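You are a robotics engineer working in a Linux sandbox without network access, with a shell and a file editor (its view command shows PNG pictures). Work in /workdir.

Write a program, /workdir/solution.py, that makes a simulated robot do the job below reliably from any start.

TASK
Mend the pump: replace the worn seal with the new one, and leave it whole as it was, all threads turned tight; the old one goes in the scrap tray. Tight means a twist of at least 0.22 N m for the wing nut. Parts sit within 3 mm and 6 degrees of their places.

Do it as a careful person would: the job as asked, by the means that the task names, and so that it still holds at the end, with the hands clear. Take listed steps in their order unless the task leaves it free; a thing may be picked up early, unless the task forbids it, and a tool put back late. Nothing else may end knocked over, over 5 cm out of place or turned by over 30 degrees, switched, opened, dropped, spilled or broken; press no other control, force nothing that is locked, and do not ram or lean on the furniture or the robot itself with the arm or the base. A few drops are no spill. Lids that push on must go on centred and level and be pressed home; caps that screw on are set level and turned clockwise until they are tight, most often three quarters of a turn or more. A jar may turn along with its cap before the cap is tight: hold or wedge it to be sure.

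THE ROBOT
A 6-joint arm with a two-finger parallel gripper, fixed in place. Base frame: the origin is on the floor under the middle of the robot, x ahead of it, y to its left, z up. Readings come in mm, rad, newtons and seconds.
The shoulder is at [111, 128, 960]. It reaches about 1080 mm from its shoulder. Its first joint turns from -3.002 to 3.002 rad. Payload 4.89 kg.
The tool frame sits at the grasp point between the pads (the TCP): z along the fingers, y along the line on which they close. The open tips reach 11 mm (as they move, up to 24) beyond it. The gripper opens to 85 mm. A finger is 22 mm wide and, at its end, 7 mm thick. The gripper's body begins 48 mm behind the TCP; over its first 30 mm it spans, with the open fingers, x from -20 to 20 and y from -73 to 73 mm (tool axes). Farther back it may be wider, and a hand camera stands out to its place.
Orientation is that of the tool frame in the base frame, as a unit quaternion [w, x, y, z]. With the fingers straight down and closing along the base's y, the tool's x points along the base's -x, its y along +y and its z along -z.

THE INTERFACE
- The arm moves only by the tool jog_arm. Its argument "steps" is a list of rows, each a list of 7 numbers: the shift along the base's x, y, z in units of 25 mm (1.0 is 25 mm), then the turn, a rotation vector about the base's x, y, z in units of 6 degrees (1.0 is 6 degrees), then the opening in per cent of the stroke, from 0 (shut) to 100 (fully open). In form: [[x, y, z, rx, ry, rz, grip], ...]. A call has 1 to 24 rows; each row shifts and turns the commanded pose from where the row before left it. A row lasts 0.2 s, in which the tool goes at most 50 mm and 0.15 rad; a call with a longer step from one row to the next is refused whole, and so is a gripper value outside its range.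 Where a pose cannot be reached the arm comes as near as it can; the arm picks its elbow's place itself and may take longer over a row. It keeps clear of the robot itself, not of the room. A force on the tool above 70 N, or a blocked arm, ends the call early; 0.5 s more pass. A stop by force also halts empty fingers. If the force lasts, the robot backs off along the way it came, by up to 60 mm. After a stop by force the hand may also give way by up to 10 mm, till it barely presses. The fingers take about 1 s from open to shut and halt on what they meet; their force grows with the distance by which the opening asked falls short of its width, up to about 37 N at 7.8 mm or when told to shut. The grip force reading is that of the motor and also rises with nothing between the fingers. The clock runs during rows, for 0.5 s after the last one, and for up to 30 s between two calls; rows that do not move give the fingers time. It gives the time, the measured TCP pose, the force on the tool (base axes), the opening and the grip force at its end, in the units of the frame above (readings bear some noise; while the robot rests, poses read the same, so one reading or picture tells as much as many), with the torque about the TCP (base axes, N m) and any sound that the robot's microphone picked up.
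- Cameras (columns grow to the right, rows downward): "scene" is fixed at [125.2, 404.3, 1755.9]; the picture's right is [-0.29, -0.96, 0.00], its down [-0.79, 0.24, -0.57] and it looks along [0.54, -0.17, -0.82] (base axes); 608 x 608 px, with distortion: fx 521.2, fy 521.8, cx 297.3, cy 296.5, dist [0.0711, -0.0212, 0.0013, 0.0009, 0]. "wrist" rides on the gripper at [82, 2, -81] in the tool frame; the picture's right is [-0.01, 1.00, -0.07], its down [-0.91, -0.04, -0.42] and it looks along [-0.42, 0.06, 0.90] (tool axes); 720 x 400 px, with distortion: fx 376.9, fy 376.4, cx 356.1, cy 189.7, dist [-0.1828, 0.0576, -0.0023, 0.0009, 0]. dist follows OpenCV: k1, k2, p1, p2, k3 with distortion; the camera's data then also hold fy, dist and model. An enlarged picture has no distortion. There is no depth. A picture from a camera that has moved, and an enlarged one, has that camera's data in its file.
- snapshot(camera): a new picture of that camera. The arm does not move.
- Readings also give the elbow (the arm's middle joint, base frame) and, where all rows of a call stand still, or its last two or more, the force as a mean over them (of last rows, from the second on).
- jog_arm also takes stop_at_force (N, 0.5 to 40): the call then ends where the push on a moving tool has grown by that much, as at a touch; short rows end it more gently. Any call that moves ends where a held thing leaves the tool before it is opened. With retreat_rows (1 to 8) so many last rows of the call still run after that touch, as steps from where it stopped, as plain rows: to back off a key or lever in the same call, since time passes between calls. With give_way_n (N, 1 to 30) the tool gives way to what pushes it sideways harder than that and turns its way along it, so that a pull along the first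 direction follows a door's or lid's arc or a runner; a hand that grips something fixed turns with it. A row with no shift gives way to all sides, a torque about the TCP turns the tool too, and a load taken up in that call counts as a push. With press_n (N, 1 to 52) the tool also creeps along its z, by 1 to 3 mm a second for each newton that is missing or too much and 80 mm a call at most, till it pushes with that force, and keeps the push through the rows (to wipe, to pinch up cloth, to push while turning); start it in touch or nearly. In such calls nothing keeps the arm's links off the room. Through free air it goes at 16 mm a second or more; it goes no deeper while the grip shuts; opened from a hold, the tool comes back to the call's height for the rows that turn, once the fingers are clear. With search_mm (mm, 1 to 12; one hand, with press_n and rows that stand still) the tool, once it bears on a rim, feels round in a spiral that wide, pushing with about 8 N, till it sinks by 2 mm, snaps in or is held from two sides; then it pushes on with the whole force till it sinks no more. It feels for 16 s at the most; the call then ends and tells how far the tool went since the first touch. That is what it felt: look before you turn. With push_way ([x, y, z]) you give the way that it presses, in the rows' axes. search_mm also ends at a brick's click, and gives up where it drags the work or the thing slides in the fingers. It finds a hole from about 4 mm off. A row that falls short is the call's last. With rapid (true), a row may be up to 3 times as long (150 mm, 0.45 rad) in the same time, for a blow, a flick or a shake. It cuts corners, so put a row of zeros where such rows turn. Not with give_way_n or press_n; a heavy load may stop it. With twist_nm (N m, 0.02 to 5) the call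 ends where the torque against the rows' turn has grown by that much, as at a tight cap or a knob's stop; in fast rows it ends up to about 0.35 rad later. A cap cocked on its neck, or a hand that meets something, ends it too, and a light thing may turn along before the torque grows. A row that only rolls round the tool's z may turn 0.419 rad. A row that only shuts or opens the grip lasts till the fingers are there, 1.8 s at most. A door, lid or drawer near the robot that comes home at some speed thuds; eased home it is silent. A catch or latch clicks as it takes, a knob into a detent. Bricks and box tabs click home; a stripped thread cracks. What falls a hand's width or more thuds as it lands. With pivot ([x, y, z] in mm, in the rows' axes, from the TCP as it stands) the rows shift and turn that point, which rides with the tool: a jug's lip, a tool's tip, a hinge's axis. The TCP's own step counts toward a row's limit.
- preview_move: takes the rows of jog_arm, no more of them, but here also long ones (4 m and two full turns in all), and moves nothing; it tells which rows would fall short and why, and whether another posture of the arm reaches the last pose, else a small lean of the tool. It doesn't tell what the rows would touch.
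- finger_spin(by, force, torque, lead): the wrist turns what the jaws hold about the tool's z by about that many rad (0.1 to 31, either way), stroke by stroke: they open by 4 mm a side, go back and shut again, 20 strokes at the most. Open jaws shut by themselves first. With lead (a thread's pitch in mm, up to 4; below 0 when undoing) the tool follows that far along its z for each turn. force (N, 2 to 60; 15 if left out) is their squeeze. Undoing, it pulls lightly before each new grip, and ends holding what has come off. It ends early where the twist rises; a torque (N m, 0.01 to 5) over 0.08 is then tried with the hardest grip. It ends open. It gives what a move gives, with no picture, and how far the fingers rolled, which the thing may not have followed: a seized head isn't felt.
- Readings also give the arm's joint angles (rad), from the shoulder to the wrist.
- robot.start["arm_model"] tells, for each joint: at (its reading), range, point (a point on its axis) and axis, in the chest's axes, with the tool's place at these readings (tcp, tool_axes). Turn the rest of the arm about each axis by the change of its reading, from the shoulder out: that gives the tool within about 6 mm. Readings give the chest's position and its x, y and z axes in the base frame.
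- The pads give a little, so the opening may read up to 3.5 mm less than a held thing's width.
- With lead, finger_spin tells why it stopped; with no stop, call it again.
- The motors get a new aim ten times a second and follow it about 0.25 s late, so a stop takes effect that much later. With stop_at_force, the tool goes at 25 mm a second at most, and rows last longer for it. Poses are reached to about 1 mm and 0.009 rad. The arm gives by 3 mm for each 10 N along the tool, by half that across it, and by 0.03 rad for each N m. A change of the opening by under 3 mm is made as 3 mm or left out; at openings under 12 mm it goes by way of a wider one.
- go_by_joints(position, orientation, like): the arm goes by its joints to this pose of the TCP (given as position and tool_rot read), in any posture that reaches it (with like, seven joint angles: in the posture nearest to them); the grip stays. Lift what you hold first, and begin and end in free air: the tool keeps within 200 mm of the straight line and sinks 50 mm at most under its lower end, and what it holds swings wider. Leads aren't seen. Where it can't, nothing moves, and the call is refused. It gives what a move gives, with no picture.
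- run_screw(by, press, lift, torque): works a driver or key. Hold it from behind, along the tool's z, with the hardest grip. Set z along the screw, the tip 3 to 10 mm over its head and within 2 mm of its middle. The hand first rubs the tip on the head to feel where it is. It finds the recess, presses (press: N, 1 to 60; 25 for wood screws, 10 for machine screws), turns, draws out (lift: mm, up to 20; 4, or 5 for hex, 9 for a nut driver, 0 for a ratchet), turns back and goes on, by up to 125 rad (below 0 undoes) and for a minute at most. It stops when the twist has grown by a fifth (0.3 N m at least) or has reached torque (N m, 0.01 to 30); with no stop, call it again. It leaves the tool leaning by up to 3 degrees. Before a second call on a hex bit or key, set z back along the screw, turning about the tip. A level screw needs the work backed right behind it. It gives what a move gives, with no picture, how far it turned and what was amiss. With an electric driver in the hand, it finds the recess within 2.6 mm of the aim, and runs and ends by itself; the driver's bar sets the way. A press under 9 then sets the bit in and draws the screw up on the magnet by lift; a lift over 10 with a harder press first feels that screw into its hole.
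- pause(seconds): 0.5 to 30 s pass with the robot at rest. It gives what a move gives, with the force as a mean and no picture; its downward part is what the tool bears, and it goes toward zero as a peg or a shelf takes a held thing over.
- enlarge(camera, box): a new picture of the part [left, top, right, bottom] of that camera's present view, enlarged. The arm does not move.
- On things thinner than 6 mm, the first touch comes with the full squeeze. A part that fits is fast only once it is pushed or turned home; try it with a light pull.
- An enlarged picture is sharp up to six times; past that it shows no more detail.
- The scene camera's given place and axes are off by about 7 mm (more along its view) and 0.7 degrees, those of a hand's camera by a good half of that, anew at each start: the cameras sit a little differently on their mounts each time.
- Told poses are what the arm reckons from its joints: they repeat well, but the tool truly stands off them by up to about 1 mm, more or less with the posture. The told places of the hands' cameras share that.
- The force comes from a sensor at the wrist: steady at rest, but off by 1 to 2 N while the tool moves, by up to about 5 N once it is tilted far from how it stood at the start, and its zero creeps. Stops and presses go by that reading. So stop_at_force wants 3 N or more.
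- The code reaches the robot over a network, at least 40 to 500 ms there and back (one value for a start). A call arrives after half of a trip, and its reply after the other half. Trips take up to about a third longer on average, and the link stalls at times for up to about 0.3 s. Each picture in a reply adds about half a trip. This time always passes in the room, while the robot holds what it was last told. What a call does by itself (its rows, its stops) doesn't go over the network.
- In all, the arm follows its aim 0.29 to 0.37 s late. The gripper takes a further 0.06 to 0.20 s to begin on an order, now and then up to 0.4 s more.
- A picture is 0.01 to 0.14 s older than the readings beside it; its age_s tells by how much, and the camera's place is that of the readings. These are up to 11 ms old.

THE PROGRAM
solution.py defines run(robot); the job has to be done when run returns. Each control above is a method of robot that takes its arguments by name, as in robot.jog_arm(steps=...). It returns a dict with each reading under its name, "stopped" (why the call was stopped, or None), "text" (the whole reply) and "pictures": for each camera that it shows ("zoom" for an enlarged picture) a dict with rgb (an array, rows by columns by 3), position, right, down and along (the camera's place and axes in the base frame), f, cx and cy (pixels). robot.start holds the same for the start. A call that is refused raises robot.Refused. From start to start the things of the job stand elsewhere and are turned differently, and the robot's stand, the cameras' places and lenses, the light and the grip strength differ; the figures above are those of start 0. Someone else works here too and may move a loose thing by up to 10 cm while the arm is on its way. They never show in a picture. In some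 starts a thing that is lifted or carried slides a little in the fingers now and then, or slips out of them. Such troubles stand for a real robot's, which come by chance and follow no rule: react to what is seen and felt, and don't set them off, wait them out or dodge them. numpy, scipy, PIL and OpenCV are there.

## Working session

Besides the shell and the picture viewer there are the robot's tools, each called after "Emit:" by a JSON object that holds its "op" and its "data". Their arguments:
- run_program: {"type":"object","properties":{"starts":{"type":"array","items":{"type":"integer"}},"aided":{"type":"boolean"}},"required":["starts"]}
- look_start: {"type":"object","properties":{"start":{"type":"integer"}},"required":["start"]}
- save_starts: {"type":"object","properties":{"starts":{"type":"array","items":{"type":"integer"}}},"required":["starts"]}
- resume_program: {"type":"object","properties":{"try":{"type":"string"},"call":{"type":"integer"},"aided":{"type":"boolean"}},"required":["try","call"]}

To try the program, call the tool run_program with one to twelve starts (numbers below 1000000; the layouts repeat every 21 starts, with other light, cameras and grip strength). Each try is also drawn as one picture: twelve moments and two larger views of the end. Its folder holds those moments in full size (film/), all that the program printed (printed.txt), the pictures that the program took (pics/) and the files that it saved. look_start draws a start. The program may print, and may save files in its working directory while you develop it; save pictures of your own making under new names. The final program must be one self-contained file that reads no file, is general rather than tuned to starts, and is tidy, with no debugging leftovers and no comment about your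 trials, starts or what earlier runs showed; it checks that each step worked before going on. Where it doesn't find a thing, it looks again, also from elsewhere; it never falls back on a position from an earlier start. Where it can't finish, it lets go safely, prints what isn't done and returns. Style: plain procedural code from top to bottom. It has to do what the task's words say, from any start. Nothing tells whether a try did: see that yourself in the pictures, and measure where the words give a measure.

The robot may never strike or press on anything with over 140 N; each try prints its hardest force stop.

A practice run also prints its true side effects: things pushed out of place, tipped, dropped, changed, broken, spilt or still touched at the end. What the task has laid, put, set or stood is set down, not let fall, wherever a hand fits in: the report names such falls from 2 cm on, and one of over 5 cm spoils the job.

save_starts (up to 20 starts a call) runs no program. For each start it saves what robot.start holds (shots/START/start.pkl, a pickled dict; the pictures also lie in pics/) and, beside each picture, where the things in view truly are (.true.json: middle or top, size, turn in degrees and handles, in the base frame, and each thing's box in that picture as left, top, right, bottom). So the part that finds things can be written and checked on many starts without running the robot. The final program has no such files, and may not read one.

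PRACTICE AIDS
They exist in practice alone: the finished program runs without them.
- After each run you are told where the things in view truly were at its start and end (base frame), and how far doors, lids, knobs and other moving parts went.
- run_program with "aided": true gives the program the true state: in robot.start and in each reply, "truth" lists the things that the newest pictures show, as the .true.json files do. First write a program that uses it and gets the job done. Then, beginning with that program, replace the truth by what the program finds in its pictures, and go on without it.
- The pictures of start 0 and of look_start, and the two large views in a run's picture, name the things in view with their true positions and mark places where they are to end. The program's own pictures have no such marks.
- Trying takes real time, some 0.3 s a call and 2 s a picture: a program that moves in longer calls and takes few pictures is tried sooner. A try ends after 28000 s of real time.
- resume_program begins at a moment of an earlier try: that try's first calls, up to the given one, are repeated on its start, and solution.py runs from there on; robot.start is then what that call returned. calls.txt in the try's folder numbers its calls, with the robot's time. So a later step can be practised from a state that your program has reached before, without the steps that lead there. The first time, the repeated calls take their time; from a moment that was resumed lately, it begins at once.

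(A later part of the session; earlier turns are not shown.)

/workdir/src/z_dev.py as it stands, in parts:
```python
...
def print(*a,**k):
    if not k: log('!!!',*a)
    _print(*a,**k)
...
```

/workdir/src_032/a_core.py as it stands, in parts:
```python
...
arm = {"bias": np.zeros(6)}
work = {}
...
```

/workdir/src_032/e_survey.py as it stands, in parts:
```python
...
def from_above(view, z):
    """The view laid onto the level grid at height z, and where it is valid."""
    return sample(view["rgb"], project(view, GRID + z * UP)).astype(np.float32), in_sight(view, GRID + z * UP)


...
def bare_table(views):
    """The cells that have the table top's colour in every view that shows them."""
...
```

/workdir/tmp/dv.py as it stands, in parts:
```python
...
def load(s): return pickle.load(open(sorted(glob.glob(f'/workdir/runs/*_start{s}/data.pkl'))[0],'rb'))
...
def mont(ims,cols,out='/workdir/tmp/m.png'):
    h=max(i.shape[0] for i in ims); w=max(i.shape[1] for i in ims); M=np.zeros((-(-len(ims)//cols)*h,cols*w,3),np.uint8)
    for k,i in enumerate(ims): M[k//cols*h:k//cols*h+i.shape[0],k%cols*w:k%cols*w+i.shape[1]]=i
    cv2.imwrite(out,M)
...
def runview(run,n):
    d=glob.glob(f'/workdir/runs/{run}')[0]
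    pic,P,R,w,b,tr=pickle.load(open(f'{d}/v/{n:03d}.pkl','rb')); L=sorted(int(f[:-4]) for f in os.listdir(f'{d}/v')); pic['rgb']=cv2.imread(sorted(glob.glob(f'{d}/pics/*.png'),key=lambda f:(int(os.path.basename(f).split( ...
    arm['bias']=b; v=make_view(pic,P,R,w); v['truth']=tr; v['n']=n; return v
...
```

```bash
cd /workdir; cat src/a_core.py src/b_shapes.py src/d_motion.py
```

```text
"""Replaces the shaft seal of a pool pump.

The hand camera finds the pump, the scrap tray and the new seal by matching their edges and colours. The wing nuts,
casing, impeller and spring are stood on the bare table, the worn seal goes in the tray, the new one is pressed home
and the pump is put together again. STEPS at the end lists this order. A step whose check fails raises RuntimeError
and is tried afresh from where things then are.

Units are mm, rad, N and N m, in the robot's base frame.
"""
import itertools

import cv2
import numpy as np
from scipy import ndimage
from scipy.spatial.transform import Rotation

UP = np.array([0.0, 0.0, 1.0])
TURN = 2 * np.pi

# What is known of the arm (readings, commanded pose, camera error) and of the work.
arm = {"bias": np.zeros(6)}
work = {}


# ---------------------------------------------------------------- geometry

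def unit(v):
    return np.asarray(v, float) / np.linalg.norm(v, axis=-1, keepdims=True)


def rot(vector):
    return Rotation.from_rotvec(vector).as_matrix()


def rotvec(matrix):
    return Rotation.from_matrix(matrix).as_rotvec()


def heading(angle):
    return np.stack([np.cos(angle), np.sin(angle), np.zeros_like(angle)], -1)


def apart(a, b):
    return np.hypot(a[..., 0] - b[..., 0], a[..., 1] - b[..., 1])


def axes_of(pose):
    """A part's pose is [x, y, z of its foot, tilt about x, tilt about y, yaw, scale]."""
    return rot([pose[3], pose[4], 0]) @ rot(UP * pose[5])


def placed(pose, points):
    return pose[:3] + pose[6] * np.asarray(points, float) @ axes_of(pose).T


def tip_depth(width):
    """How far the finger tips reach beyond the TCP at this opening."""
    return np.sqrt(57.15 ** 2 - (width / 2 - 6.3) ** 2) - 33.05


# ---------------------------------------------------------------- shapes

def circle(radius, z, centre=(0, 0, 0), count=None):
    """Edge samples: each row is a point and the edge's direction there."""
    count = count or int(12 * np.sqrt(radius))
    angles = (np.arange(count) + 0.5) * TURN / count
    return np.hstack([centre + radius * heading(angles) + z * UP, heading(angles + TURN / 4)])


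def line(corners, spacing=1.5):
    rows = []
    for a, b in zip(np.array(corners[:-1], float), np.array(corners[1:], float)):
        count = max(1, round(np.linalg.norm(b - a) / spacing))
        rows += [[*(a + (b - a) * (i + 0.5) / count), *unit(b - a)] for i in range(count)]
    return np.array(rows)


def rectangle(length, width, z, spacing):
    return line([(i * length / 2, j * width / 2, z) for i, j in ((1, 1), (-1, 1), (-1, -1), (1, -1), (1, 1))], spacing)


def tube(inner, outer, low, high, centre=(0, 0, 0)):
    """An upright solid that hides the edges behind it."""
    return centre[0], centre[1], inner, outer, low, high


# The parts at scale 1, each about its own foot. The pump's x points at the stud opposite the spout.
STUDS = 60.3 * heading(np.arange(3) * TURN / 3)
SEAT = {"seal": 124.3, "spring": 138.6, "impeller": 152.9, "casing": 121.0, "nut": 176.0}
SHAFT_TOP, STUD_TOP, INLET_TOP = 172.0, 185.0, 204.0
WING = [(5.3, 11), (9.2, 19.3), (11, 20.7), (14.5, 20.7), (16.6, 19), (17.3, 16), (16, 7), (7.5, 2.5)]
SPOUT = [(np.cos(a), np.sin(a)) for a in np.linspace(0, np.pi, 9)]
SHAFT = [(4, 4.1), (-4, 4.1), (-5.5, 2), (-5.9, 0), (-5.5, -2), (-4, -4.1), (4, -4.1), (5.5, -2), (5.9, 0),
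         (5.5, 2), (4, 4.1)]

# A shape looks the same again after a turn by its "repeat"; rings have none.
# "sides" are the ways (tilt, height of the foot, rolls) in which it can lie when it has fallen over.
NUT = {"edges": np.vstack([circle(7.35, 11), circle(3.35, 11), circle(7.35, 0)]
                          + [line([(i * x, y, z) for x, z in WING], 2) for i in (1, -1) for y in (1.8, -1.8)]),
       "solids": [tube(3.35, 7.35, 0, 10.8)]
       + [tube(0, 1.9, x / 2, min(2 * x, 20), (i * x, 0)) for i in (1, -1) for x in range(7, 17, 2)],
       "repeat": np.pi,
       "sides": [(0.73, 5.2, (1.57,)), (1.57, 7.35, (-0.3, 0, 0.3)), (2.09, 11.9, (0,)), (3.14, 20.7, (0,))]}
CASING = {"edges": np.vstack([circle(51.45, 52.3), circle(49.4, 54.9), circle(20.85, 82.05), circle(14.3, 83)]
                             + [circle(radius, 55, stud) for stud in STUDS for radius in (9.9, 3.9)]
                             + [line([(x, 15.5 * c, 27 + 15.5 * s) for c, s in SPOUT], 3) for x in (-68, -78)]),
          "solids": [tube(0, 51.45, 0, 52), tube(14.3, 20.85, 50, 82)] + [tube(3.9, 9.9, 0, 54.8, stud) for stud in STUDS],
          "repeat": TURN / 3, "sides": []}
IMPELLER = {"edges": np.vstack([circle(40.8, 2.8), circle(12.45, 20.2), rectangle(12.7, 8.9, 20.9, 0.7)]),
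            "solids": [tube(0, 12.45, 0, 20)], "repeat": np.pi, "sides": []}
SPRING = {"edges": np.vstack([circle(13.55, 14.3), circle(6.6, 14.3), circle(13.55, 0)]),
          "solids": [tube(6.6, 13.55, 0, 14.1)], "repeat": 0, "sides": [(1.57, 13.55, (0,))]}
SEAL = {"edges": np.vstack([circle(14.4, 14.3), circle(7.3, 14.3), circle(14.4, 0)]),
        "solids": [tube(7.3, 14.4, 0, 14.1)], "repeat": 0, "sides": [(1.57, 14.4, (0,))]}
BARE_STUD = {"edges": np.vstack([circle(9.9, 0), circle(3.9, 0), circle(2.1, 9)]), "solids": [tube(0, 3.2, 0, 8.5)]}
WHOLE_PUMP = {"edges": np.vstack([circle(70.6, 120), circle(51.45, 173.3), circle(49.4, 175.9),
                                  circle(20.85, 203.05), circle(14.3, INLET_TOP)]),
              "solids": [tube(0, 51.45, 121, 173), tube(14.3, 20.85, 170, 203), tube(0, 17, 132, 165, (-65, 0))]
              + [tube(0, 9, 121, 190, stud) for stud in STUDS]}
PIN_TOPS = {"edges": np.vstack([line([(x, y, SHAFT_TOP) for x, y in SHAFT], 1.2)]
                               + [circle(2.1, STUD_TOP, stud) for stud in STUDS]), "solids": []}
OPEN_PUMP = {"edges": np.vstack([circle(70.6, 120), circle(40.7, 124.2), circle(45.35, 123.1), PIN_TOPS["edges"]]),
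             "solids": [tube(0, 14, 121, 150)] + [tube(0, 3, 121, 184, stud) for stud in STUDS]}


# ---------------------------------------------------------------- the arm

SHOULDER = np.array([60.0, 0.0, 960.0])
REACH, ROLL_LIMIT, FULL_OPENING = 814.0, 3.02, 85.0
# The arm gives by this many mm for each newton along the tool.
GIVE = 0.3
# Balls (x, y, z, radius) round the hand and its camera, in the tool's axes.
HAND_BALLS = np.array([(0, side * y, z, r) for side in (1, -1) for y, z, r in ((26, 8, 13), (40, -25, 20), (48, -62, 24))]
                      + [(0, 0, z, 44) for z in (-100, -145, -190, -235, -270)] + [(80, 0, -92, 34)], float)


def arm_plane(position, along):
    """For a tool pose: how far the arm is stretched, its plane's normal, and the tool's x at roll 0."""
    wrist = position - 242 * along - SHOULDER
    swing = np.arctan2(wrist[1], wrist[0]) - np.arcsin(134 / max(np.hypot(*wrist[:2]), 135))
    normal = heading(swing + TURN / 4)
    inward = unit(np.cross(normal, along))
    return np.linalg.norm(wrist + 100 * inward - 134 * normal), normal, inward


def roll_of(position, axes):
    inward = arm_plane(position, axes[:, 2])[2]
    return np.arctan2(np.cross(inward, axes[:, 0]) @ axes[:, 2], inward @ axes[:, 0])


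def rolled(position, along, roll):
    x = rot(along * roll) @ arm_plane(position, along)[2]
    return np.column_stack([x, np.cross(along, x), along])


def pointing_down(yaw):
    return np.column_stack([heading(yaw), heading(yaw - TURN / 4), -UP])


def within_reach(position, axes):
    """These axes, leant outward just enough for the arm to reach the position."""
    for _ in range(400):
        stretch, normal, _ = arm_plane(position, axes[:, 2])
        if stretch <= REACH:
            break
        axes = rot(-0.003 * normal) @ axes
    return axes


def at_roll(position, roll):
    return rolled(position, within_reach(position, pointing_down(0.0))[:, 2], roll)


def arm_balls(position, axes):
    _, normal, inward = arm_plane(position, axes[:, 2])
    wrist = position - 242 * axes[:, 2]
    joint = wrist + 100 * inward - 127 * normal
    links = [wrist + a * inward + b * normal for a, b in ((50, 0), (100, 0), (125, 0), (100, -45), (100, -90))]
    links += [joint - 20 * normal] + [joint + d * unit(SHOULDER - joint) for d in range(0, 300, 45)]
    return (np.vstack([position + HAND_BALLS[:, :3] @ axes.T, links]),
            np.append(HAND_BALLS[:, 3], np.full(len(links), 44)))


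def note(reply):
    w, x, y, z = reply["tool_rot"]
    arm.update(position=np.array(reply["position"], float), axes=Rotation.from_quat([x, y, z, w]).as_matrix(),
               force=np.array(reply.get("mean force", reply["contact_force"]), float),
               torque=np.array(reply["wrist_torque"], float), width=reply["width"],
               roll=reply["joint angles"][6], stopped=reply.get("stopped"))


def wake(robot):
    note(robot.start)
    lens = robot.start["pictures"]["wrist"]
    arm.update(robot=robot, aim=arm["position"], aim_axes=arm["axes"], opening=FULL_OPENING, bias=np.zeros(6),
               knocks=0, lens=lens, mount=(np.array(lens["position"]) - arm["position"]) @ arm["axes"],
               mount_axes=np.array([lens["right"], lens["down"], lens["along"]]) @ arm["axes"])


def row(shift=(0, 0, 0), turn=(0, 0, 0), opening=None):
    if opening is not None:
        arm["opening"] = opening
    return [*map(float, np.divide(shift, 25)), *map(float, np.degrees(turn) / 6),
            float(100 * arm["opening"] / FULL_OPENING)]


def held_part():
    return next((part for part in work.get("parts", {}).values() if part["place"] == "hand"), None)


def jog(rows, **options):
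    """Runs the rows, keeping track of the commanded pose and of the grip. False if something stopped them."""
    for first in range(0, len(rows), 24):
        note(arm["robot"].jog_arm(steps=rows[first:first + 24], **options))
        for step in rows[first:first + 24]:
            arm["aim"] = arm["aim"] + 25 * np.array(step[:3])
            arm["aim_axes"] = rot(6 * np.radians(step[3:6])) @ arm["aim_axes"]
        # The joints stick a little, so the next move makes up for only a part of a small error.
        error = arm["position"] - arm["aim"]
        arm["aim"] = arm["position"] - np.clip(0.75 * error, -1, 1)
        arm["aim_axes"] = rot(-np.clip(0.75 * rotvec(arm["axes"] @ arm["aim_axes"].T), -0.008, 0.008)) @ arm["axes"]
        if arm["stopped"]:
            arm["aim"][2] = arm["position"][2]
        elif "press_n" in options:
            arm["aim"][2] = arm["position"][2] - GIVE * options["press_n"]
        elif abs(error[2]) > 1.5:
            sprung = 1 + 1.6 * GIVE * abs(arm["force"][2])
            arm["aim"][2] = arm["position"][2] - np.clip(error[2], -sprung, sprung)
        part = held_part()
        if part and arm["width"] < 1.5:
            part["place"], part["pose"] = "lost", held_pose(part)
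            raise RuntimeError(f"the {part['name']} slipped out of the fingers")
        if arm["stopped"]:
            return False
    return True


def rows_between(start, start_axes, end, end_axes, pace=40):
    """Rows along a straight line, pace mm each at most, that keep the wrist's roll inside its range."""
    rolls = roll_of(start, start_axes), roll_of(end, end_axes)
    count = max(int(np.ceil(np.linalg.norm(end - start) / pace)), int(abs(rolls[1] - rolls[0]) / 0.2), 1)
    while True:
        frames = [rolled(start + (end - start) * t, unit(start_axes[:, 2] * (1 - t) + end_axes[:, 2] * t),
                         rolls[0] * (1 - t) + rolls[1] * t) for t in np.linspace(0, 1, count + 1)]
        turns = [rotvec(b @ a.T) for a, b in zip(frames, frames[1:])]
        if np.linalg.norm(turns, axis=1).max() < 0.148:
            return [row((end - start) / count, turn) for turn in turns]
        count += 1


def roll_rows(angle, along, pace=0.41, shift=(0, 0, 0)):
    count = max(int(np.ceil(abs(angle) / pace)), 1)
    return [row(np.divide(shift, count), along * angle / count)] * count


def reaches(position, axes, pace, **options):
    """Moves along a straight line. False if the tool met something on the way."""
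    for _ in range(3):
        if jog(rows_between(arm["aim"], arm["aim_axes"], position, within_reach(position, axes), pace), **options):
            return True
        if "left the tool" not in arm["stopped"]:
            break
    return False


def move(position, axes=None, pace=40):
    if not reaches(position, arm["aim_axes"] if axes is None else axes, pace):
        arm["knocks"] += 1
        raise RuntimeError(f"the arm was stopped ({arm['stopped']})")


def touches(position, axes, pace, force):
    """Feels its way toward the pose. True if it met that much force on the way."""
    met = not reaches(position, axes, pace, stop_at_force=force)
    if met and "blocked" in arm["stopped"]:
        arm["knocks"] += 1
        raise RuntimeError(f"the arm was stopped ({arm['stopped']})")
    return met


def rise(height, pace=40):
    move(arm["aim"] + height * UP, pace=pace)


def settle(position, axes, tolerance=0.35):
    """Moves there and corrects until the measured place is right."""
    for _ in range(3):
        move(position, axes)
        if apart(arm["position"], position) < tolerance and abs(arm["position"][2] - position[2]) < 2 * tolerance:
            break


def set_opening(opening):
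    jog([row(opening=opening)])


def travel(position, axes, hanging=25):
    """Goes up, across above everything on the table, and down. What the hand holds hangs that far below the TCP."""
    height = max(work["top"] + hanging + 22, position[2])
    if apart(arm["aim"], position) > 15 or np.linalg.norm(rotvec(axes @ arm["aim_axes"].T)) > 0.35:
        if arm["aim"][2] < height - 8:
            move(np.append(arm["aim"][:2], min(height, work["top"] + hanging + 22)))
        if height > position[2]:
            move(np.append(position[:2], height), axes)
    move(position, axes)


def snapshot():
    picture = arm["robot"].snapshot(camera="wrist")["pictures"]["wrist"]
    return make_view(picture, arm["position"], arm["axes"], arm["width"])


def close_up(point, radius):
    """An enlarged picture of the ball of that radius round the point."""
    lens = arm["lens"]
    local = arm["mount_axes"] @ ((point - arm["position"]) @ arm["axes"] - arm["mount"])
    flat = local[:2] / local[2]
    size = np.array(np.shape(lens["rgb"])[1::-1])
    middle = np.array([lens["cx"], lens["cy"]]) + lens["f"] * flat * (1 + lens.get("dist", [0])[0] * min(flat @ flat, 1))
    half = np.clip(radius * lens["f"] / local[2], size[1] / 10, size[1] / 2 - 1)
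    middle = np.clip(middle, half, size - half)
    reply = arm["robot"].enlarge(camera="wrist", box=[int(v) for v in (*(middle - half), *(middle + half))])
    return make_view(reply["pictures"]["zoom"], arm["position"], arm["axes"], arm["width"])
```

```bash
cd /workdir; cat src/f_find.py; cat tmp/dv.py; grep -n '!!!\|CHECKPOINT' runs/037_start79/log.txt | cut -c1-170
```

```text
# ---------------------------------------------------------------- finding the work

NUTS = ("first wing nut", "second wing nut", "third wing nut")


def new_part(name, kind, shape, width, tips, radius, height, pin=(0, 0, 0)):
    """width is where the fingers grip it, tips how far above its foot they end, pin its shaft or stud."""
    scale = work["pump"][6]
    part = {"name": name, "kind": kind, "shape": shape, "width": width * scale, "tips": tips * scale,
            "radius": radius * scale, "height": height * scale, "pin": np.array(pin, float), "place": "pump", "felt": []}
    part["pose"] = seat_of(part)
    work["parts"][name] = part
    return part


def seat_of(part):
    """The pose of a part that is home on the pump."""
    return np.append(placed(work["pump"], part["pin"] + SEAT[part["kind"]] * UP), work["pump"][3:])


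def entry_of(part):
    """How far above its seat a part's foot meets the top of its shaft or stud."""
    return ((STUD_TOP if part["kind"] in ("casing", "nut") else SHAFT_TOP) - SEAT[part["kind"]]) * work["pump"][6]


def turned(pose, angle):
    return pose + angle * (np.arange(7) == 5)


def raised(pose, height):
    return pose + height * (np.arange(7) == 2)


def circle_pump(pose):
    """Looks at the pump from all round. Gives the views and the pose that each suggests, or None if it is not there."""
    views, poses = [], []
    for roll, offset in ((0, (60, 0, -105)), (-2.6, (10, 0, -60)), (-1.3, (5, 20, -55)), (0, (0, -20, -50)),
                         (1.3, (15, 10, -60)), (2.6, (5, -10, -50))):
        position = placed(pose, INLET_TOP * UP) + rolled(pose[:3], -UP, 0) @ offset
        move(position, at_roll(position, roll))
        views.append(close_up(placed(pose, 160 * UP), 90))
        seen = search(views[-1:], WHOLE_PUMP, [pose], 24, 1.2)
        if support(views[-1:], WHOLE_PUMP, fit(views[-1:], WHOLE_PUMP, seen, [9, 9, 15, 0, 0, 0, 0], 3), 0.5) < 0.42:
            return None
        poses.append(seen)
    return views, poses


def calibrate(views, poses):
    """Solves for the pump's pose and for how the camera really sits on the hand."""
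    equations, values = [np.diag([0.01, 0.01, 0.02, 0.2, 0.2, 0.2])], [np.zeros(6)]
    for view, pose in zip(views, poses):
        ray = unit(placed(pose, 190 * UP) - view["eye"])
        across = np.eye(3) - np.outer(ray, ray)
        equations.append(np.hstack([across, -across @ view["axes"].T]))
        values.append(across @ (pose - poses[0])[:3])
    solution = np.linalg.lstsq(np.vstack(equations), np.concatenate(values), rcond=None)[0]
    bias, trials = arm["bias"] + np.append(solution[3:], np.zeros(3)), []
    for change in (-0.03, 0, 0.03):
        arm["bias"] = bias
        pose = poses[0] + [*(solution[:3] - 190 * change * UP), 0, 0, 0, change]
        pose = fit(views, WHOLE_PUMP, pose, [1, 1, 3, 0, 0, 0, 0.01], 2, [1, 1, 1, 0.001, 0.001, 0.001])
        pose = fit(views, WHOLE_PUMP, pose, [5, 5, 5, 0, 0, 0, 0.05], 0.8, [4, 4, 4, 0.008, 0.008, 0.008])
        trials.append((support(views, WHOLE_PUMP, pose, 0.25), pose, arm["bias"]))
    match, pose, arm["bias"] = max(trials, key=lambda trial: trial[0])
    return pose if match > 0.6 else None


def stud_marks(nut_heights):
    """What shows of the three studs above the casing: a nut's hub at its height, or (for None) the bare stud."""
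    edges = [BARE_STUD["edges"] if height is None else np.vstack([circle(r, 11 + height) for r in (7.35, 3.35)])
             for height in nut_heights]
    return {"edges": np.vstack([rows + [*(stud + SEAT["nut"] * UP), 0, 0, 0] for rows, stud in zip(edges, STUDS)]),
            "solids": WHOLE_PUMP["solids"][:2]}


def best_yaw(views, marks, pose):
    """The pump's pose, turned by up to a sixth of a turn so that these marks match."""
    pose = search(views, marks, [turned(pose, a) for a in np.arange(-TURN / 6, TURN / 6, 0.015)], 0, 1.0)
    pose[5] = fit(views, marks, pose, [0.3, 0.3, 1, 0, 0, 0.05, 0], 1.2)[5]
    return pose


def spout_right(views, pose, height):
    """Of the pose's three turns that match the studs, the one with the grey spout where it is seen."""
    spout = np.array([[(x, y, height + 34) for x in (-58, -64, -70, -76) for y in (-8, 0, 8)]])
    choices = [turned(pose, i * TURN / 3) for i in range(3)]
    points = np.vstack([placed(choice, spout) for choice in choices])
    colour = np.hstack([np.ptp(sample(view["tone"], project(view, points)), axis=2) for view in views])
    seen = np.hstack([in_sight(view, points) for view in views])
    return choices[np.where(seen, colour, (colour * seen).max() / 2).mean(1).argmin()]


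def touch_inlet(pose):
    """The height of the casing's inlet, felt with the shut finger tips."""
    axes = at_roll(placed(pose, (INLET_TOP + 40) * UP), 1.5)
    position = placed(pose, INLET_TOP * UP) + 19 * pose[6] * axes[:, 1] - tip_depth(0) * axes[:, 2]
    arm["opening"] = 0
    move(position + 25 * UP, axes)
    set_opening(0)
    if not touches(position - 15 * UP, axes, 2, 4):
        raise RuntimeError("the pump was not felt where it was seen")
    rise(2)
    touches(arm["aim"] - 4 * UP, axes, 0.5, 3)
    height = arm["position"][2] + tip_depth(0) * arm["axes"][2, 2]
    rise(40)
    return height


def measure_pump(rough):
    """Measures the pump closely and notes its parts. False if it is not at the rough pose."""
    arm["bias"] = np.zeros(6)
    circled = circle_pump(rough)
    pose = calibrate(*circled) if circled else None
    if pose is None:
        arm["bias"] = np.zeros(6)
        return False
    views = circled[0]
    pose = spout_right(views, best_yaw(views, stud_marks([1, 1, 1]), pose), SEAT["casing"])
    error = touch_inlet(pose) - placed(pose, INLET_TOP * UP)[2]
    arm["bias"][:3] -= error * arm["mount_axes"][:, 2]
    pose = fit(views, WHOLE_PUMP, raised(pose, error), [5, 5, 0, 0, 0, 0, 0], 1, [4, 4, 4, 0.008, 0.008, 0.008])
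    work.update(pump=pose, table=pose[2], top=placed(pose, INLET_TOP * UP)[2], parts={})
    for name, stud in zip(NUTS, STUDS):
        nut = new_part(name, "nut", NUT, 14.7, 2.2, 18, 21, stud)
        guesses = [turned(raised(nut["pose"], z), a) for a in np.arange(18) * np.pi / 18 for z in (0.5, 2.5)]
        nut["pose"] = fit(views, NUT, search(views, NUT, guesses, 0, 1), [0.3, 0.3, 2, 0, 0, 0.2, 0], 1.5)
    new_part("casing", "casing", CASING, 41.7, 62, 82, 83)
    new_part("impeller", "impeller", IMPELLER, 24.9, 11, 43, 21)
    new_part("spring", "spring", SPRING, 27.1, 2.5, 14, 14.3)
    new_part("worn seal", "seal", SEAL, 28.8, 2.5, 15, 14.3)
    new_part("new seal", "seal", SEAL, 28.8, 2.5, 15, 14.3)
    return True


def find_work():
    """Finds the pump, the scrap tray, the new seal and the bare table, looking from new places until all are found."""
    views = []
    for radius, shift in ((600, 0), (680, 0.18), (520, -0.18), (640, -0.3)):
        views = list(sweep(radius, shift))
        if "pump" not in work and not any(measure_pump(rough) for rough in spot_pump(views)[:1]):
            continue
        bare = bare_table(views)
        work.update(bare=bare, bench=table_top(bare), tray=spot_tray(views))
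        blue = spot_blue(views)
        if blue and work["tray"] is not None:
            seal = work["parts"]["new seal"]
            seal["pose"][:3], seal["place"] = blue[0] + (work["table"] + 2) * UP, "loose"
            return
    raise RuntimeError("the pump, the scrap tray or the new seal was not found")


def look_round(place):
    """Yields wide views of a place, from above it and then from its sides."""
    for offset, roll in (((0, 0, 0), 0), ((0, -50, 0), -1.5), ((0, 50, 0), 1.5), ((90, 0, 0), 0), ((-50, 0, 0), 3)):
        position = np.append(place[:2], work["top"] + 70) + rolled(place[:3], -UP, 0) @ offset
        position -= unit((position - SHOULDER) * [1, 1, 0]) * max(apart(position, SHOULDER) - 860, 0)
        travel(position, at_roll(position, roll))
        yield snapshot()


def find_tray():
    """Finds the scrap tray afresh, until it is seen where it was expected."""
    for _ in range(3):
        expected = work["tray"]
        places = (spot_tray([view]) for view in look_round(expected))
        work["tray"] = next((place for place in places if place is not None), expected)
        if work["tray"] is not expected and apart(work["tray"], expected) < 15:
            return
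    raise RuntimeError("the scrap tray was not found")


def note_pump(pose):
    """Takes this as the pump's pose; the parts on it go along."""
    on_pump = [(part, part["pose"] - seat_of(part)) for part in work["parts"].values() if part["place"] == "pump"]
    work["pump"] = pose
    for part, offset in on_pump:
        part["pose"] = seat_of(part) + offset


def match_pump(view, reach, step):
    """The best match for the pump within reach mm: its support, its pose and whether the casing is on."""
    casing, trials = work["parts"]["casing"], []
    lift = casing["pose"][2] - seat_of(casing)[2] if casing["place"] == "pump" else 0
    for shape in {"pump": [WHOLE_PUMP], "lost": [WHOLE_PUMP, OPEN_PUMP]}.get(casing["place"], [OPEN_PUMP]):
        pose = search([view], shape, [raised(work["pump"], lift)], reach, step)
        pose = fit([view], shape, pose, [2, 2, 0, 0, 0, 0, 0], 1.5 * step)
        trials.append((support([view], shape, pose), raised(pose, -lift), shape is WHOLE_PUMP))
    return max(trials, key=lambda trial: trial[0])


def track_pump(reach):
    """Corrects the pump's pose from a new picture. False if the pump is not within reach mm of it."""
    views = [close_up(placed(work["pump"], 155 * UP), 85)]
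    match, pose, closed = match_pump(views[0], reach, 0.8)
    if match < 0.38:
        return False
    if not held_part():
        nuts = [work["parts"][name] for name in NUTS]
        heights = [nut["pose"][2] - seat_of(nut)[2] if nut["place"] == "pump" else None for nut in nuts]
        marks = stud_marks(heights) if closed else PIN_TOPS
        seen = best_yaw(views, marks, pose)
        if support(views, marks, seen) > max(support(views, marks, pose) - 0.05, 0.4):
            pose = seen
    note_pump(pose)
    return True


def check_pump():
    work["pump lost"] = not track_pump(5)
    if work["pump lost"]:
        raise RuntimeError("the pump is not where it was")


def shaft_axes():
    """Hand axes over the pump that keep the fingers between the studs and the wrist near mid-roll."""
    top = placed(work["pump"], INLET_TOP * UP)
    return min((pointing_down(work["pump"][5] + a) for a in (0, np.pi)), key=lambda axes: abs(roll_of(top, axes)))


def go_over_pump():
    arm["opening"] = 70
    travel(placed(work["pump"], INLET_TOP * UP) + 85 * UP, shaft_axes())


def look_at_pump():
    go_over_pump()
    check_pump()


def find_pump_again():
    for view in look_round(work["pump"]):
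        before = work["pump"]
        note_pump(match_pump(view, 130, 2)[1])
        if track_pump(8):
            look_at_pump()
            return
        note_pump(before)
    raise RuntimeError("the pump was not found again")
import pickle, json, glob, os, sys, time
for _f in sorted(glob.glob('/workdir/src/[a-y]_*.py')): exec(compile(open(_f).read(),_f,'exec'))
np.set_printoptions(precision=2,suppress=True,linewidth=200)
def quat(q): return Rotation.from_quat([q[1],q[2],q[3],q[0]]).as_matrix()
def V(r,p): return make_view(p,np.array(r['position']),quat(r['tool_rot']),r['width'])
def load(s): return pickle.load(open(sorted(glob.glob(f'/workdir/runs/*_start{s}/data.pkl'))[0],'rb'))
def true_pump(tr):
    mo=[t for t in tr if 'motor' in t['name']][0]; k=mo['size'][2]/185; y=np.radians(mo['yaw']+90)
    c=np.array(mo['centre'])-3.6*k*heading(y)
    n=[t['centre'] for t in tr if t['name']=='wing nut']
    if len(n)==3 and np.hypot(*(np.mean(n,0)-c)[:2])<2: c=(c+3*np.mean(n,0))/4
    return np.array([c[0],c[1],mo['foot_top_z'][0],0,0,y,k])
def draw(view,shape,pose,im=None,z=2,col=(0,0,255)):
    if im is None: im=cv2.resize(view['rgb'][...,::-1],None,fx=z,fy=z,interpolation=cv2.INTER_CUBIC).copy()
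    e=visible_edges(view,shape,pose)
    for u in project(view,placed(pose,e[:,:3])): cv2.circle(im,tuple(int(x) for x in np.round(((u+0.5)*z-0.5)*8)),9,col,-1,cv2.LINE_AA,3)
    return im
def crop(view,im,X,h,z=2,size=None):
    u=(project(view,np.array(X))+0.5)*z; h=int(h*pixels_per_mm(view,X)*z)
    c=cv2.getRectSubPix(im,(2*h,2*h),(float(u[0]),float(u[1])))
    return cv2.resize(c,(size,size),interpolation=cv2.INTER_AREA if size<2*h else cv2.INTER_CUBIC) if size else c
def mont(ims,cols,out='/workdir/tmp/m.png'):
    h=max(i.shape[0] for i in ims); w=max(i.shape[1] for i in ims); M=np.zeros((-(-len(ims)//cols)*h,cols*w,3),np.uint8)
    for k,i in enumerate(ims): M[k//cols*h:k//cols*h+i.shape[0],k%cols*w:k%cols*w+i.shape[1]]=i
    cv2.imwrite(out,M)
def fileview(path):
    j=json.load(open(path[:-4]+'.json')); j['rgb']=cv2.imread(path)[...,::-1].copy(); return j
def devcal(s):
    D=load(s); vs=[V(*x) for x in D['cal']]; t=true_pump(D['start']['truth']); arm['bias']=np.zeros(6); sh=WHOLE_PUMP
    A=[];b=[]
    for v in vs:
        q=search([v],sh,[t],12,1); X=placed(q,[0,0,200]); d=unit(X-v['eye']); M=np.eye(3)-np.outer(d,d)
        A.append(np.hstack([M,-M@v['axes'].T])); b.append(M@(X-placed(t,[0,0,200])))
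    x=np.linalg.lstsq(np.vstack(A+[np.diag([.01,.01,.02,.2,.2,.2])]),np.concatenate(b+[np.zeros(6)]),rcond=None)[0]
    p=t.copy(); p[:3]+=x[:3]; arm['bias'][:3]=x[3:]
    p=fit(vs,sh,p,[1,1,3,0,0,0,0.01],2,[1,1,1,.001,.001,.001])
    p=fit(vs,sh,p,[5,5,5,0,0,0,0.05],0.8,[4,4,4,.008,.008,.008])
    dz=t[2]+150*t[6]-p[2]-150*p[6]; p[2]+=dz; arm['bias'][:3]+=vs[0]['axes']@(-dz*vs[0]['hand'][1][:,2])
    p=fit(vs,sh,p,[5,5,0,0,0,0,0],0.8,[4,4,4,.008,.008,.008])
    return p,vs
def runview(run,n):
    d=glob.glob(f'/workdir/runs/{run}')[0]
    pic,P,R,w,b,tr=pickle.load(open(f'{d}/v/{n:03d}.pkl','rb')); L=sorted(int(f[:-4]) for f in os.listdir(f'{d}/v')); pic['rgb']=cv2.imread(sorted(glob.glob(f'{d}/pics/*.png'),key=lambda f:(int(os.path.basename(f).split('_')[0]),f))[L.index(n)-len(L)])[...,::-1].copy()
    arm['bias']=b; v=make_view(pic,P,R,w); v['truth']=tr; v['n']=n; return v
def sees(run):
    out=[]; f=open(glob.glob(f'/workdir/runs/{run}')[0]+'/sees.pkl','rb')
    while True:
        try: out.append(pickle.load(f))
        except EOFError: return out
def label(im,t): cv2.putText(im,t,(4,14),0,0.45,(0,255,255),1,cv2.LINE_AA); return im
31:  31   58 === CHECKPOINT 1 call 31 rt 65 bring the new seal within reach
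53:  49   95 === CHECKPOINT 2 call 49 rt 108 take off the first wing nut
113: 103  220 === CHECKPOINT 3 call 103 rt 331 take off the second wing nut
174: 158  343 === CHECKPOINT 4 call 158 rt 526 take off the third wing nut
239: 217  478 === CHECKPOINT 5 call 217 rt 733 take off the casing
264: 236  508 === CHECKPOINT 6 call 236 rt 761 take off the impeller
289: 255  537 === CHECKPOINT 7 call 255 rt 787 take off the spring
314: 274  564 === CHECKPOINT 8 call 274 rt 810 put the worn seal in the scrap tray
343: 299  596 === CHECKPOINT 9 call 299 rt 841 fit the new seal
386: 333  648 === CHECKPOINT 10 call 333 rt 893 fit the spring
420: 359  683 === CHECKPOINT 11 call 359 rt 925 fit the impeller
433: 370  698 !!! While trying to fit the impeller: the impeller slipped out of the fingers.
440: 376  705 !!! found impeller [ 692.99 -320.13  743.93] 0 ([693.0, -321.0, 754.0], -90.0, 0, 744.0)
474: 401  738 === CHECKPOINT 12 call 401 rt 973 fit the casing
503: 422  767 !!! While trying to fit the casing: the casing sits askew in the fingers.
533: 446  812 !!! While trying to fit the casing: the pump was not felt under the casing where it should be.
573: 476  865 !!! While trying to fit the casing: the pump was not felt under the casing where it should be.
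612: 506  915 !!! While trying to fit the casing: the pump was not felt under the casing where it should be.
653: 537  968 !!! While trying to fit the casing: the pump was not felt under the casing where it should be.
694: 569 1022 !!! While trying to fit the casing: the pump was not felt under the casing where it should be.
733: 599 1075 !!! While trying to fit the casing: the pump was not felt under the casing where it should be.
773: 629 1124 !!! While trying to fit the casing: the pump was not felt under the casing where it should be.
806: 655 1166 !!! While trying to fit the casing: the casing slipped out of the fingers.
811: 659 1170 !!! found casing [768.51 100.72 743.93] 0 ([774.0, 101.0, 784.0], 99.0, 0, 744.0)
830: 674 1193 !!! While trying to fit the casing: the pump was not felt under the casing where it should be.
831: 674 1193 === CHECKPOINT 17 call 674 rt 1359 end
842: 683 1213 !!! Not done: fit the casing; fit and tighten the third wing nut; fit and tighten the second wing nut; fit and tighten the first wing nut; make sure that th
```

```bash
cd /workdir; tmp/L 037_79 217 232 210; echo; tmp/L 037_79 392 448 210
```

```text
 217 478 reaches<rise [779.4 -472. 805.7] ln 0.2 rl -0.07 F [-0.2,0.3,-0.2] T [-0.06,0.0,-0.01] w 31.1 
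 217 478 === CHECKPOINT 5 call 217 rt 733 take off the casing
 218 480 reaches<travel [779.8 -472. 984.2] ln 0.2 rl -0.06 F [-0.3,0.6,0.0] T [-0.09,-0.01,-0.02] w 70.0 
 219 482 reaches<travel [809.6 -246.1 1022.1] ln 0.3 rl 0.02 F [-0.1,0.1,0.2] T [-0.04,-0.02,-0.02] w 70.0 
 220 482 SEE match_pump<track_pump WHOLE_PUMP [220] [809.25 -246.32 743.93] [0. 0. -29.04] k 0.948 sup 0.88
 220 482 SEE track_pump<check_pump SEAL [220] [809.25 -246.32 743.93] [0. 0. -29.09] k 0.948 sup 0.81
 220 482 SEE track_pump<check_pump SEAL [220] [809.25 -246.32 743.93] [0. 0. -29.04] k 0.948 sup 0.81
 221 482 SEE find_on_pump<find_on_pump CASING [221] [809.27 -246.31 858.36] [0. 0. -29.07] k 0.948 sup 0.86
 221 482 ONPUMP casing True [0. 0. 0.] ([805.0,-244.0,898.0],-119.0,0,858.0)
 222 485 reaches<grasp [809.2 -246.1 965.2] ln 0.3 rl 0.02 F [-0.2,0.6,0.8] T [-0.14,-0.03,0.0] w 54.0 
 223 487 reaches<touches [809.4 -246.4 939.7] ln 0.3 rl 0.02 F [-0.4,0.6,-0.1] T [-0.11,-0.05,0.0] w 54.0 
 224 487 SEE recognise<grasp CASING [224] [809.48 -246.54 858.59] [0. 0. -29.11] k 0.948 sup 0.81
 225 488 reaches<settle [809.6 -246.7 939.5] ln 0.3 rl 0.02 F [-0.2,0.7,0.4] T [-0.13,-0.03,0.01] w 54.0 
 226 490 set_opening<grasp [809.7 -246.7 939.5] ln 0.2 rl 0.02 F [0.17,0.42,0.49] T [-0.03,-0.03,0.01] w 39.2 
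 227 490 SEE look_in_hand<look_in_hand CASING [227] [809.47 -246.16 858.57] [0.14 -0.01 -29. ] k 0.948 sup 0.79
 227 490 HOLD casing True [0.58 0.16 80.93] [-0.14 0.01] est [809.47 -246.16 858.57] true ([805.0,-244.0,898.0],-119.0,0,858.0)
 228 494 reaches<rise [809.6 -246.3 1011.8] ln 0.2 rl 0.02 F [-0.2,0.4,-2.5] T [-0.1,-0.02,0.0] w 39.2 
 229 496 reaches<travel [810. -246.2 1040. ] ln 0.2 rl 0.02 F [-0.1,0.8,-2.2] T [-0.15,-0.03,-0.01] w 39.2 
 230 498 reaches<travel [792.2 96.2 1039.2] ln 0.3 rl -0.05 F [-0.3,0.4,-1.9] T [-0.07,-0.06,0.0] w 39.2 
 231 500 reaches<travel [792. 95.5 864.5] ln 0.3 rl -0.05 F [-0.5,0.8,-1.8] T [-0.16,-0.07,-0.02] w 39.2 
 232 500 SEE look_in_hand<look_in_hand CASING [232] [792.19 95.29 783.54] [-0.16 -0.06 0.07] k 0.948 sup 0.92
 232 500 HOLD casing True [0.13 -0.05 80.96] [-0.17 0.04] est [792.19 95.29 783.54] true ([787.0,95.0,823.0],-90.0,0,783.0)

 392 726 reaches<touches [809.2 -246.8 949.9] ln 0.3 rl 0.02 F [-0.6,0.9,-1.0] T [-0.15,-0.07,-0.01] w 22.1 
 392 726 SINK impeller False 6 [-0.07 -0.49 21.02] entry 18.1
 393 727 reaches<settle [809.2 -246.7 949.1] ln 0.3 rl 0.02 F [-0.4,0.8,-1.0] T [-0.12,-0.03,-0.01] w 22.1 
 394 728 reaches<settle [809.2 -246.7 949.4] ln 0.5 rl 0.02 F [-0.6,0.8,-1.3] T [-0.15,-0.05,-0.02] w 22.1 
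 395 729 reaches<settle [809.8 -246.1 948.9] ln 0.4 rl 0.03 F [-0.2,0.9,-1.3] T [-0.15,-0.01,0.01] w 22.1 
 396 734 reaches<touches [810. -246.5 927.8] ln 0.3 rl 0.02 F [-0.4,1.5,1.1] T [-0.23,-0.08,0.0] w 22.1 STOP18
 396 734 SINK impeller True 6 [0.46 0.05 -1.09] entry 18.1
 397 735 set_opening<release [810. -246.5 927.8] ln 0.3 rl 0.02 F [-0.58,1.11,0.58] T [-0.2,-0.1,0.0] w 37.5 
 398 735 SEE find_on_pump<find_on_pump IMPELLER [398] [809.71 -246.54 888.37] [0. 0. -29.61] k 0.948 sup 0.98
 398 735 ONPUMP impeller True [0. 0. 0.] ([810.0,-246.0,899.0],-119.0,0,889.0)
 399 737 reaches<rise [809.8 -246.2 967.2] ln 0.3 rl 0.02 F [-0.9,0.7,-0.1] T [-0.13,-0.1,-0.03] w 37.5 
 400 738 reaches<travel [809.7 -246.4 1022.5] ln 0.3 rl 0.03 F [-0.1,0.9,0.6] T [-0.14,-0.01,-0.01] w 70.8 
 401 738 SEE match_pump<track_pump OPEN_PUMP [401] [809.67 -246.42 743.93] [0. 0. -29.11] k 0.948 sup 0.71
 401 738 SEE track_pump<check_pump PIN_TOPS [401] [809.67 -246.42 743.93] [0. 0. -29.07] k 0.948 sup 0.96
 401 738 SEE track_pump<check_pump PIN_TOPS [401] [809.67 -246.42 743.93] [0. 0. -29.11] k 0.948 sup 0.96
 401 738 === CHECKPOINT 12 call 401 rt 973 fit the casing
 402 742 reaches<travel [792. 95.3 984.4] ln 0.5 rl -0.06 F [-0.2,0.1,0.6] T [-0.04,-0.03,-0.01] w 53.5 
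 403 743 reaches<travel [793.1 95.1 875.3] ln 0.4 rl -0.06 F [-0.2,1.2,0.3] T [-0.2,-0.02,-0.02] w 53.5 
 404 743 SEE recognise<pick_up CASING [404] [792.9 95.68 743.93] [0. 0. 0.04] k 0.948 sup 0.88
 405 745 reaches<grasp [792.5 95.6 851.6] ln 0.2 rl -0.06 F [-0.4,1.0,1.1] T [-0.17,-0.07,0.0] w 53.5 
 406 747 reaches<touches [792.8 95.5 825.3] ln 0.2 rl -0.06 F [-0.6,0.8,0.4] T [-0.16,-0.08,0.0] w 53.5 
 407 747 SEE recognise<grasp CASING [407] [793.05 95.56 743.93] [0. 0. 0.04] k 0.948 sup 0.91
 408 748 reaches<settle [792.8 95.5 825.3] ln 0.2 rl -0.06 F [-0.6,0.5,0.3] T [-0.11,-0.08,0.0] w 53.5 
 409 750 set_opening<grasp [792.8 95.5 825.4] ln 0.2 rl -0.05 F [-0.63,0.64,0.45] T [-0.18,-0.19,0.01] w 39.2 
 410 750 SEE look_in_hand<look_in_hand CASING [410] [793.02 95.23 743.99] [0.04 0.07 0.03] k 0.948 sup 0.89
 410 750 HOLD casing True [-0.55 -0.27 81.41] [0.16 -0.04] est [793.02 95.23 743.99] true ([788.0,95.0,784.0],-90.0,0,744.0)
 411 752 reaches<rise [792.6 95.4 844.8] ln 0.2 rl -0.05 F [-0.4,0.9,-2.2] T [-0.13,-0.06,-0.02] w 39.2 
 412 754 reaches<travel [793.2 95.4 1040.8] ln 0.1 rl -0.05 F [-0.3,1.0,-1.9] T [-0.17,-0.02,-0.04] w 39.2 
 413 756 reaches<travel [809.3 -245.4 1041.2] ln 0.1 rl 0.02 F [-0.6,1.2,-1.8] T [-0.19,-0.08,-0.03] w 39.2 
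 414 757 reaches<travel [809.5 -245.5 1028.7] ln 0.2 rl 0.02 F [-0.4,0.9,-1.8] T [-0.17,-0.05,-0.03] w 39.2 
 415 757 SEE look_in_hand<look_in_hand CASING [415] [811.25 -245.94 947.31] [0.26 0.05 -29.35] k 0.948 sup 0.32
 415 757 SEE look_in_hand<look_in_hand CASING [415] [814.57 -248.05 941.42] [-3.29 -7.23 -29.13] k 0.948 sup 0.40
 415 757 HOLD casing True [-5.79 0.47 87.28] [7.97 -0.81] est [814.57 -248.05 941.42] true ([806.0,-244.0,983.0],-115.0,2,940.0)
 416 760 reaches<touches [815.2 -248.6 1009.6] ln 8.1 rl 0.03 F [-0.6,0.9,-1.3] T [-0.16,-0.11,0.0] w 39.2 
 416 760 SINK casing False 6 [-0.29 0.66 63.78] entry 60.7
 417 761 reaches<settle [815.2 -248.7 1009.5] ln 7.9 rl 0.03 F [-1.1,1.2,0.1] T [-0.19,-0.16,0.0] w 39.2 
 418 762 reaches<settle [815.2 -248.7 1009.5] ln 7.9 rl 0.03 F [-1.2,1.0,0.1] T [-0.19,-0.15,-0.01] w 39.2 
 419 763 reaches<settle [815.1 -248.8 1008.3] ln 7.9 rl 0.03 F [-0.8,1.1,-0.5] T [-0.19,-0.11,0.0] w 39.2 
 420 765 reaches<touches [815.4 -248.6 1004.2] ln 7.9 rl 0.03 F [-1.0,1.0,0.6] T [-0.21,-0.16,-0.01] w 39.2 STOP7
 420 765 SINK casing True 6 [0.03 0.44 58.36] entry 60.7
 421 767 reaches<rise [815.4 -248.4 1009.8] ln 8.1 rl 0.03 F [-0.7,0.8,-2.0] T [-0.14,-0.11,-0.02] w 39.2 
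 422 767 SEE look_in_hand<look_in_hand CASING [422] [809.85 -246.78 922.57] [0.45 -0.07 -28.73] k 0.948 sup 0.35
 422 767 SEE look_in_hand<look_in_hand CASING [422] [816.83 -249.8 923.05] [-4.04 -7.17 -29.62] k 0.948 sup 0.44
 422 767 HOLD casing True [-14.04 0.32 85.63] [16.05 -0.53] est [816.83 -249.8 923.05] true ([808.0,-245.0,965.0],-115.0,0,925.0)
 422 767 !!! While trying to fit the casing: the casing sits askew in the fingers.
 423 771 reaches<rise [816.2 -248.8 1074.8] ln 8.1 rl 0.03 F [-0.5,1.0,-2.3] T [-0.16,-0.08,-0.01] w 39.2 
 424 774 reaches<travel [793.9 85.3 1044.9] ln 16.3 rl 1.67 F [-0.3,1.1,-1.7] T [-0.2,-0.03,-0.05] w 39.2 
 425 776 reaches<travel [793.6 85.1 870.6] ln 16.3 rl 1.67 F [-0.5,1.3,-1.5] T [-0.23,-0.04,-0.05] w 39.2 
 426 776 SEE look_in_hand<look_in_hand CASING [426] [795.68 96.04 784.45] [0.27 0.25 -104.67] k 0.948 sup 0.43
 426 776 SEE look_in_hand<look_in_hand CASING [426] [796.64 99.83 786.75] [8.12 -1.66 -106.03] k 0.948 sup 0.58
 426 776 HOLD casing True [-9.1 0.38 84.7 ] [7.98 -0.33] est [796.64 99.83 786.75] true ([796.0,99.0,826.0],170.0,8,777.0)
 427 778 reaches<touches [793.9 85. 836.5] ln 16.1 rl 1.67 F [-0.8,1.8,0.0] T [-0.31,0.0,-0.09] w 39.2 
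 428 781 reaches<touches [793.9 85.7 828.4] ln 16.2 rl 1.67 F [-0.4,1.1,-1.5] T [-0.22,-0.01,-0.03] w 39.2 STOP9
 429 782 set_opening<release [793.5 85.1 828.7] ln 16.2 rl 1.67 F [-0.28,1.34,0.08] T [-0.16,-0.01,-0.05] w 53.5 
 430 784 reaches<rise [793.5 84.9 863.6] ln 16.2 rl 1.67 F [-0.8,0.8,-0.1] T [-0.1,-0.1,-0.08] w 53.5 
 431 786 reaches<rise [793. 85. 982.] ln 16.2 rl 1.67 F [-0.3,0.9,0.5] T [-0.11,-0.02,-0.07] w 53.5 
 432 791 reaches<travel [798.2 100.9 984.4] ln 0.2 rl -1.34 F [-0.3,0.6,0.4] T [-0.13,-0.03,0.0] w 53.5 
 433 793 reaches<travel [797.7 100.2 875.2] ln 0.3 rl -1.34 F [-0.2,1.0,0.9] T [-0.15,0.0,-0.01] w 53.5 
 434 793 SEE recognise<pick_up CASING [434] [795.15 91.46 743.93] [0. 0. -99.33] k 0.948 sup 0.86
 435 795 reaches<grasp [795.8 92. 851.3] ln 0.1 rl -1.46 F [-0.6,1.2,0.7] T [-0.2,-0.06,0.01] w 53.5 
 436 797 reaches<touches [795.5 91.8 825.6] ln 0.1 rl -1.46 F [-0.3,0.5,0.7] T [-0.09,-0.04,-0.01] w 53.5 
 437 797 SEE recognise<grasp CASING [437] [795.37 91.36 743.93] [0. 0. -99.32] k 0.948 sup 0.79
 438 798 reaches<settle [795.5 91.8 825.2] ln 0.1 rl -1.46 F [-0.8,0.4,0.8] T [-0.07,-0.09,-0.01] w 53.5 
 439 800 set_opening<grasp [795.8 91.7 825.2] ln 0.1 rl -1.47 F [-0.76,0.58,1.09] T [-0.12,0.16,-0.01] w 39.2 
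 440 800 SEE look_in_hand<look_in_hand CASING [440] [795.68 90.91 743.97] [-0.15 0.01 -99.32] k 0.948 sup 0.77
 440 800 HOLD casing True [0.68 -0.11 81.23] [-0.07 0.09] est [795.68 90.91 743.97] true ([796.0,96.0,784.0],171.0,0,744.0)
 441 802 reaches<rise [795.8 91.8 845.2] ln 0.1 rl -1.47 F [-0.7,1.1,-1.7] T [-0.18,-0.09,-0.05] w 39.2 
 442 804 reaches<travel [795.6 92. 1040.8] ln 0.3 rl -1.47 F [-0.3,1.4,-1.9] T [-0.23,-0.05,-0.02] w 39.2 
 443 808 reaches<travel [809.6 -233.8 1039.8] ln 0.2 rl -3.06 F [-0.6,1.1,-1.3] T [-0.17,-0.08,-0.03] w 39.2 out of reach,approached as far as the arm can: row 9 (row 9: joint 6 at its end (1 is at the shoulder
 444 810 reaches<travel [809.9 -235.2 1038.3] ln 0.6 rl -3.06 F [-0.4,1.1,-1.4] T [-0.16,-0.05,0.01] w 39.2 out of reach,approached as far as the arm can: row 1 (row 1: joint 6 at its end (1 is at the shoulder)
 445 810 SEE look_in_hand<look_in_hand CASING [445] [810.39 -235.78 957.12] [-0.28 0.14 -31.99] k 0.948 sup 0.78
 445 810 HOLD casing True [1.01 -0.52 81.17] [-0.24 0.22] est [810.39 -235.78 957.12] true ([806.0,-233.0,997.0],-122.0,0,957.0)
 446 812 reaches<touches [810.7 -238.1 1024.1] ln 1.0 rl -3.06 F [-0.3,0.9,-1.6] T [-0.15,-0.05,0.03] w 39.2 out of reach,approached as far as the arm can: row 4 (row 4: joint 6 at its end (1 is at the shoulder
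 446 812 SINK casing False 6 [1.07 7.36 84.33] entry 60.7
 446 812 !!! While trying to fit the casing: the pump was not felt under the casing where it should be.
 447 815 reaches<rise [811.1 -238. 1088.8] ln 1.0 rl -3.06 F [-0.2,0.5,-2.2] T [-0.1,-0.01,-0.01] w 39.2 
 448 820 reaches<travel [798.1 96.8 1042. ] ln 0.6 rl -0.05 F [-0.7,1.0,-1.4] T [-0.17,-0.11,-0.03] w 39.2 
```

```bash
cd /workdir; cat > tmp/bare1.py <<'E'
exec(open('/workdir/tmp/dv.py').read())
run=sys.argv[1]
d=glob.glob(f'/workdir/runs/{run}')[0]
i,n,a,w=pickle.load(open(d+'/ck01.pkl','rb')); work.update(w)
L=sorted(int(f[:-4]) for f in os.listdir(f'{d}/v'))[:6]
views=[runview(run,k) for k in L]; arm['bias']=a['bias']
ims=[cv2.resize(v['rgb'][...,::-1],(500,278)) for v in views]
lay=[from_above(v,work['table']) for v in views]
avg=(sum(r*s[...,None] for r,s in lay)/np.maximum(sum(s for r,s in lay),1)[...,None]).astype(np.uint8)[...,::-1]
b=bare_table(views)
ims+=[avg[::-1,::-1].copy(),np.dstack([w['bare']*255,w['bench']*120,w['bare']*255]).astype(np.uint8)[::-1,::-1].copy(),np.dstack([b*255]*3).astype(np.uint8)[::-1,::-1].copy()]
mont(ims,3); print(work['pump'],work['tray'])
E
python3 tmp/bare1.py 037_start71; grep '!!!\|CHECKPOINT' runs/037_start71/log.txt | cut -c1-170
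```

```text
[791.09 -44.93 748.19   0.     0.     0.45   0.98] [736.64 336.17 752.19]
  56  112 === CHECKPOINT 1 call 56 rt 112 bring the new seal within reach
  74  149 === CHECKPOINT 2 call 74 rt 147 take off the first wing nut
 129  280 === CHECKPOINT 3 call 129 rt 389 take off the second wing nut
 179  394 === CHECKPOINT 4 call 179 rt 565 take off the third wing nut
 238  532 === CHECKPOINT 5 call 238 rt 782 take off the casing
 258  567 === CHECKPOINT 6 call 258 rt 813 take off the impeller
 269  584 !!! While trying to take off the impeller: there is no room to put the impeller down.
 270  588 !!! While trying to take off the impeller: there is no room to put the impeller down.
 271  591 !!! While trying to take off the impeller: there is no room to put the impeller down.
 272  594 !!! While trying to take off the impeller: there is no room to put the impeller down.
 273  598 !!! While trying to take off the impeller: there is no room to put the impeller down.
 274  602 !!! While trying to take off the impeller: there is no room to put the impeller down.
 275  605 !!! While trying to take off the impeller: there is no room to put the impeller down.
 276  609 !!! While trying to take off the impeller: there is no room to put the impeller down.
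 277  612 !!! While trying to take off the impeller: there is no room to put the impeller down.
 278  616 !!! While trying to take off the impeller: there is no room to put the impeller down.
 278  616 === CHECKPOINT 17 call 278 rt 854 end
 279  619 !!! While trying to get the hand clear: there is no room to put the impeller down.
 280  623 !!! While trying to get the hand clear: there is no room to put the impeller down.
 281  626 !!! While trying to get the hand clear: there is no room to put the impeller down.
 282  629 !!! While trying to get the hand clear: there is no room to put the impeller down.
 283  630 !!! While trying to get the hand clear: there is no room to put the impeller down.
 284  631 !!! While trying to get the hand clear: there is no room to put the impeller down.
 285  632 !!! While trying to get the hand clear: there is no room to put the impeller down.
 286  633 !!! While trying to get the hand clear: there is no room to put the impeller down.
 287  634 !!! While trying to get the hand clear: there is no room to put the impeller down.
 288  636 !!! While trying to get the hand clear: there is no room to put the impeller down.
 288  636 === CHECKPOINT 17 call 288 rt 872 end
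 298  675 !!! Not done: take off the impeller; take off the spring; put the worn seal in the scrap tray; fit the new seal; fit the spring; fit the impeller; fit the casin
```

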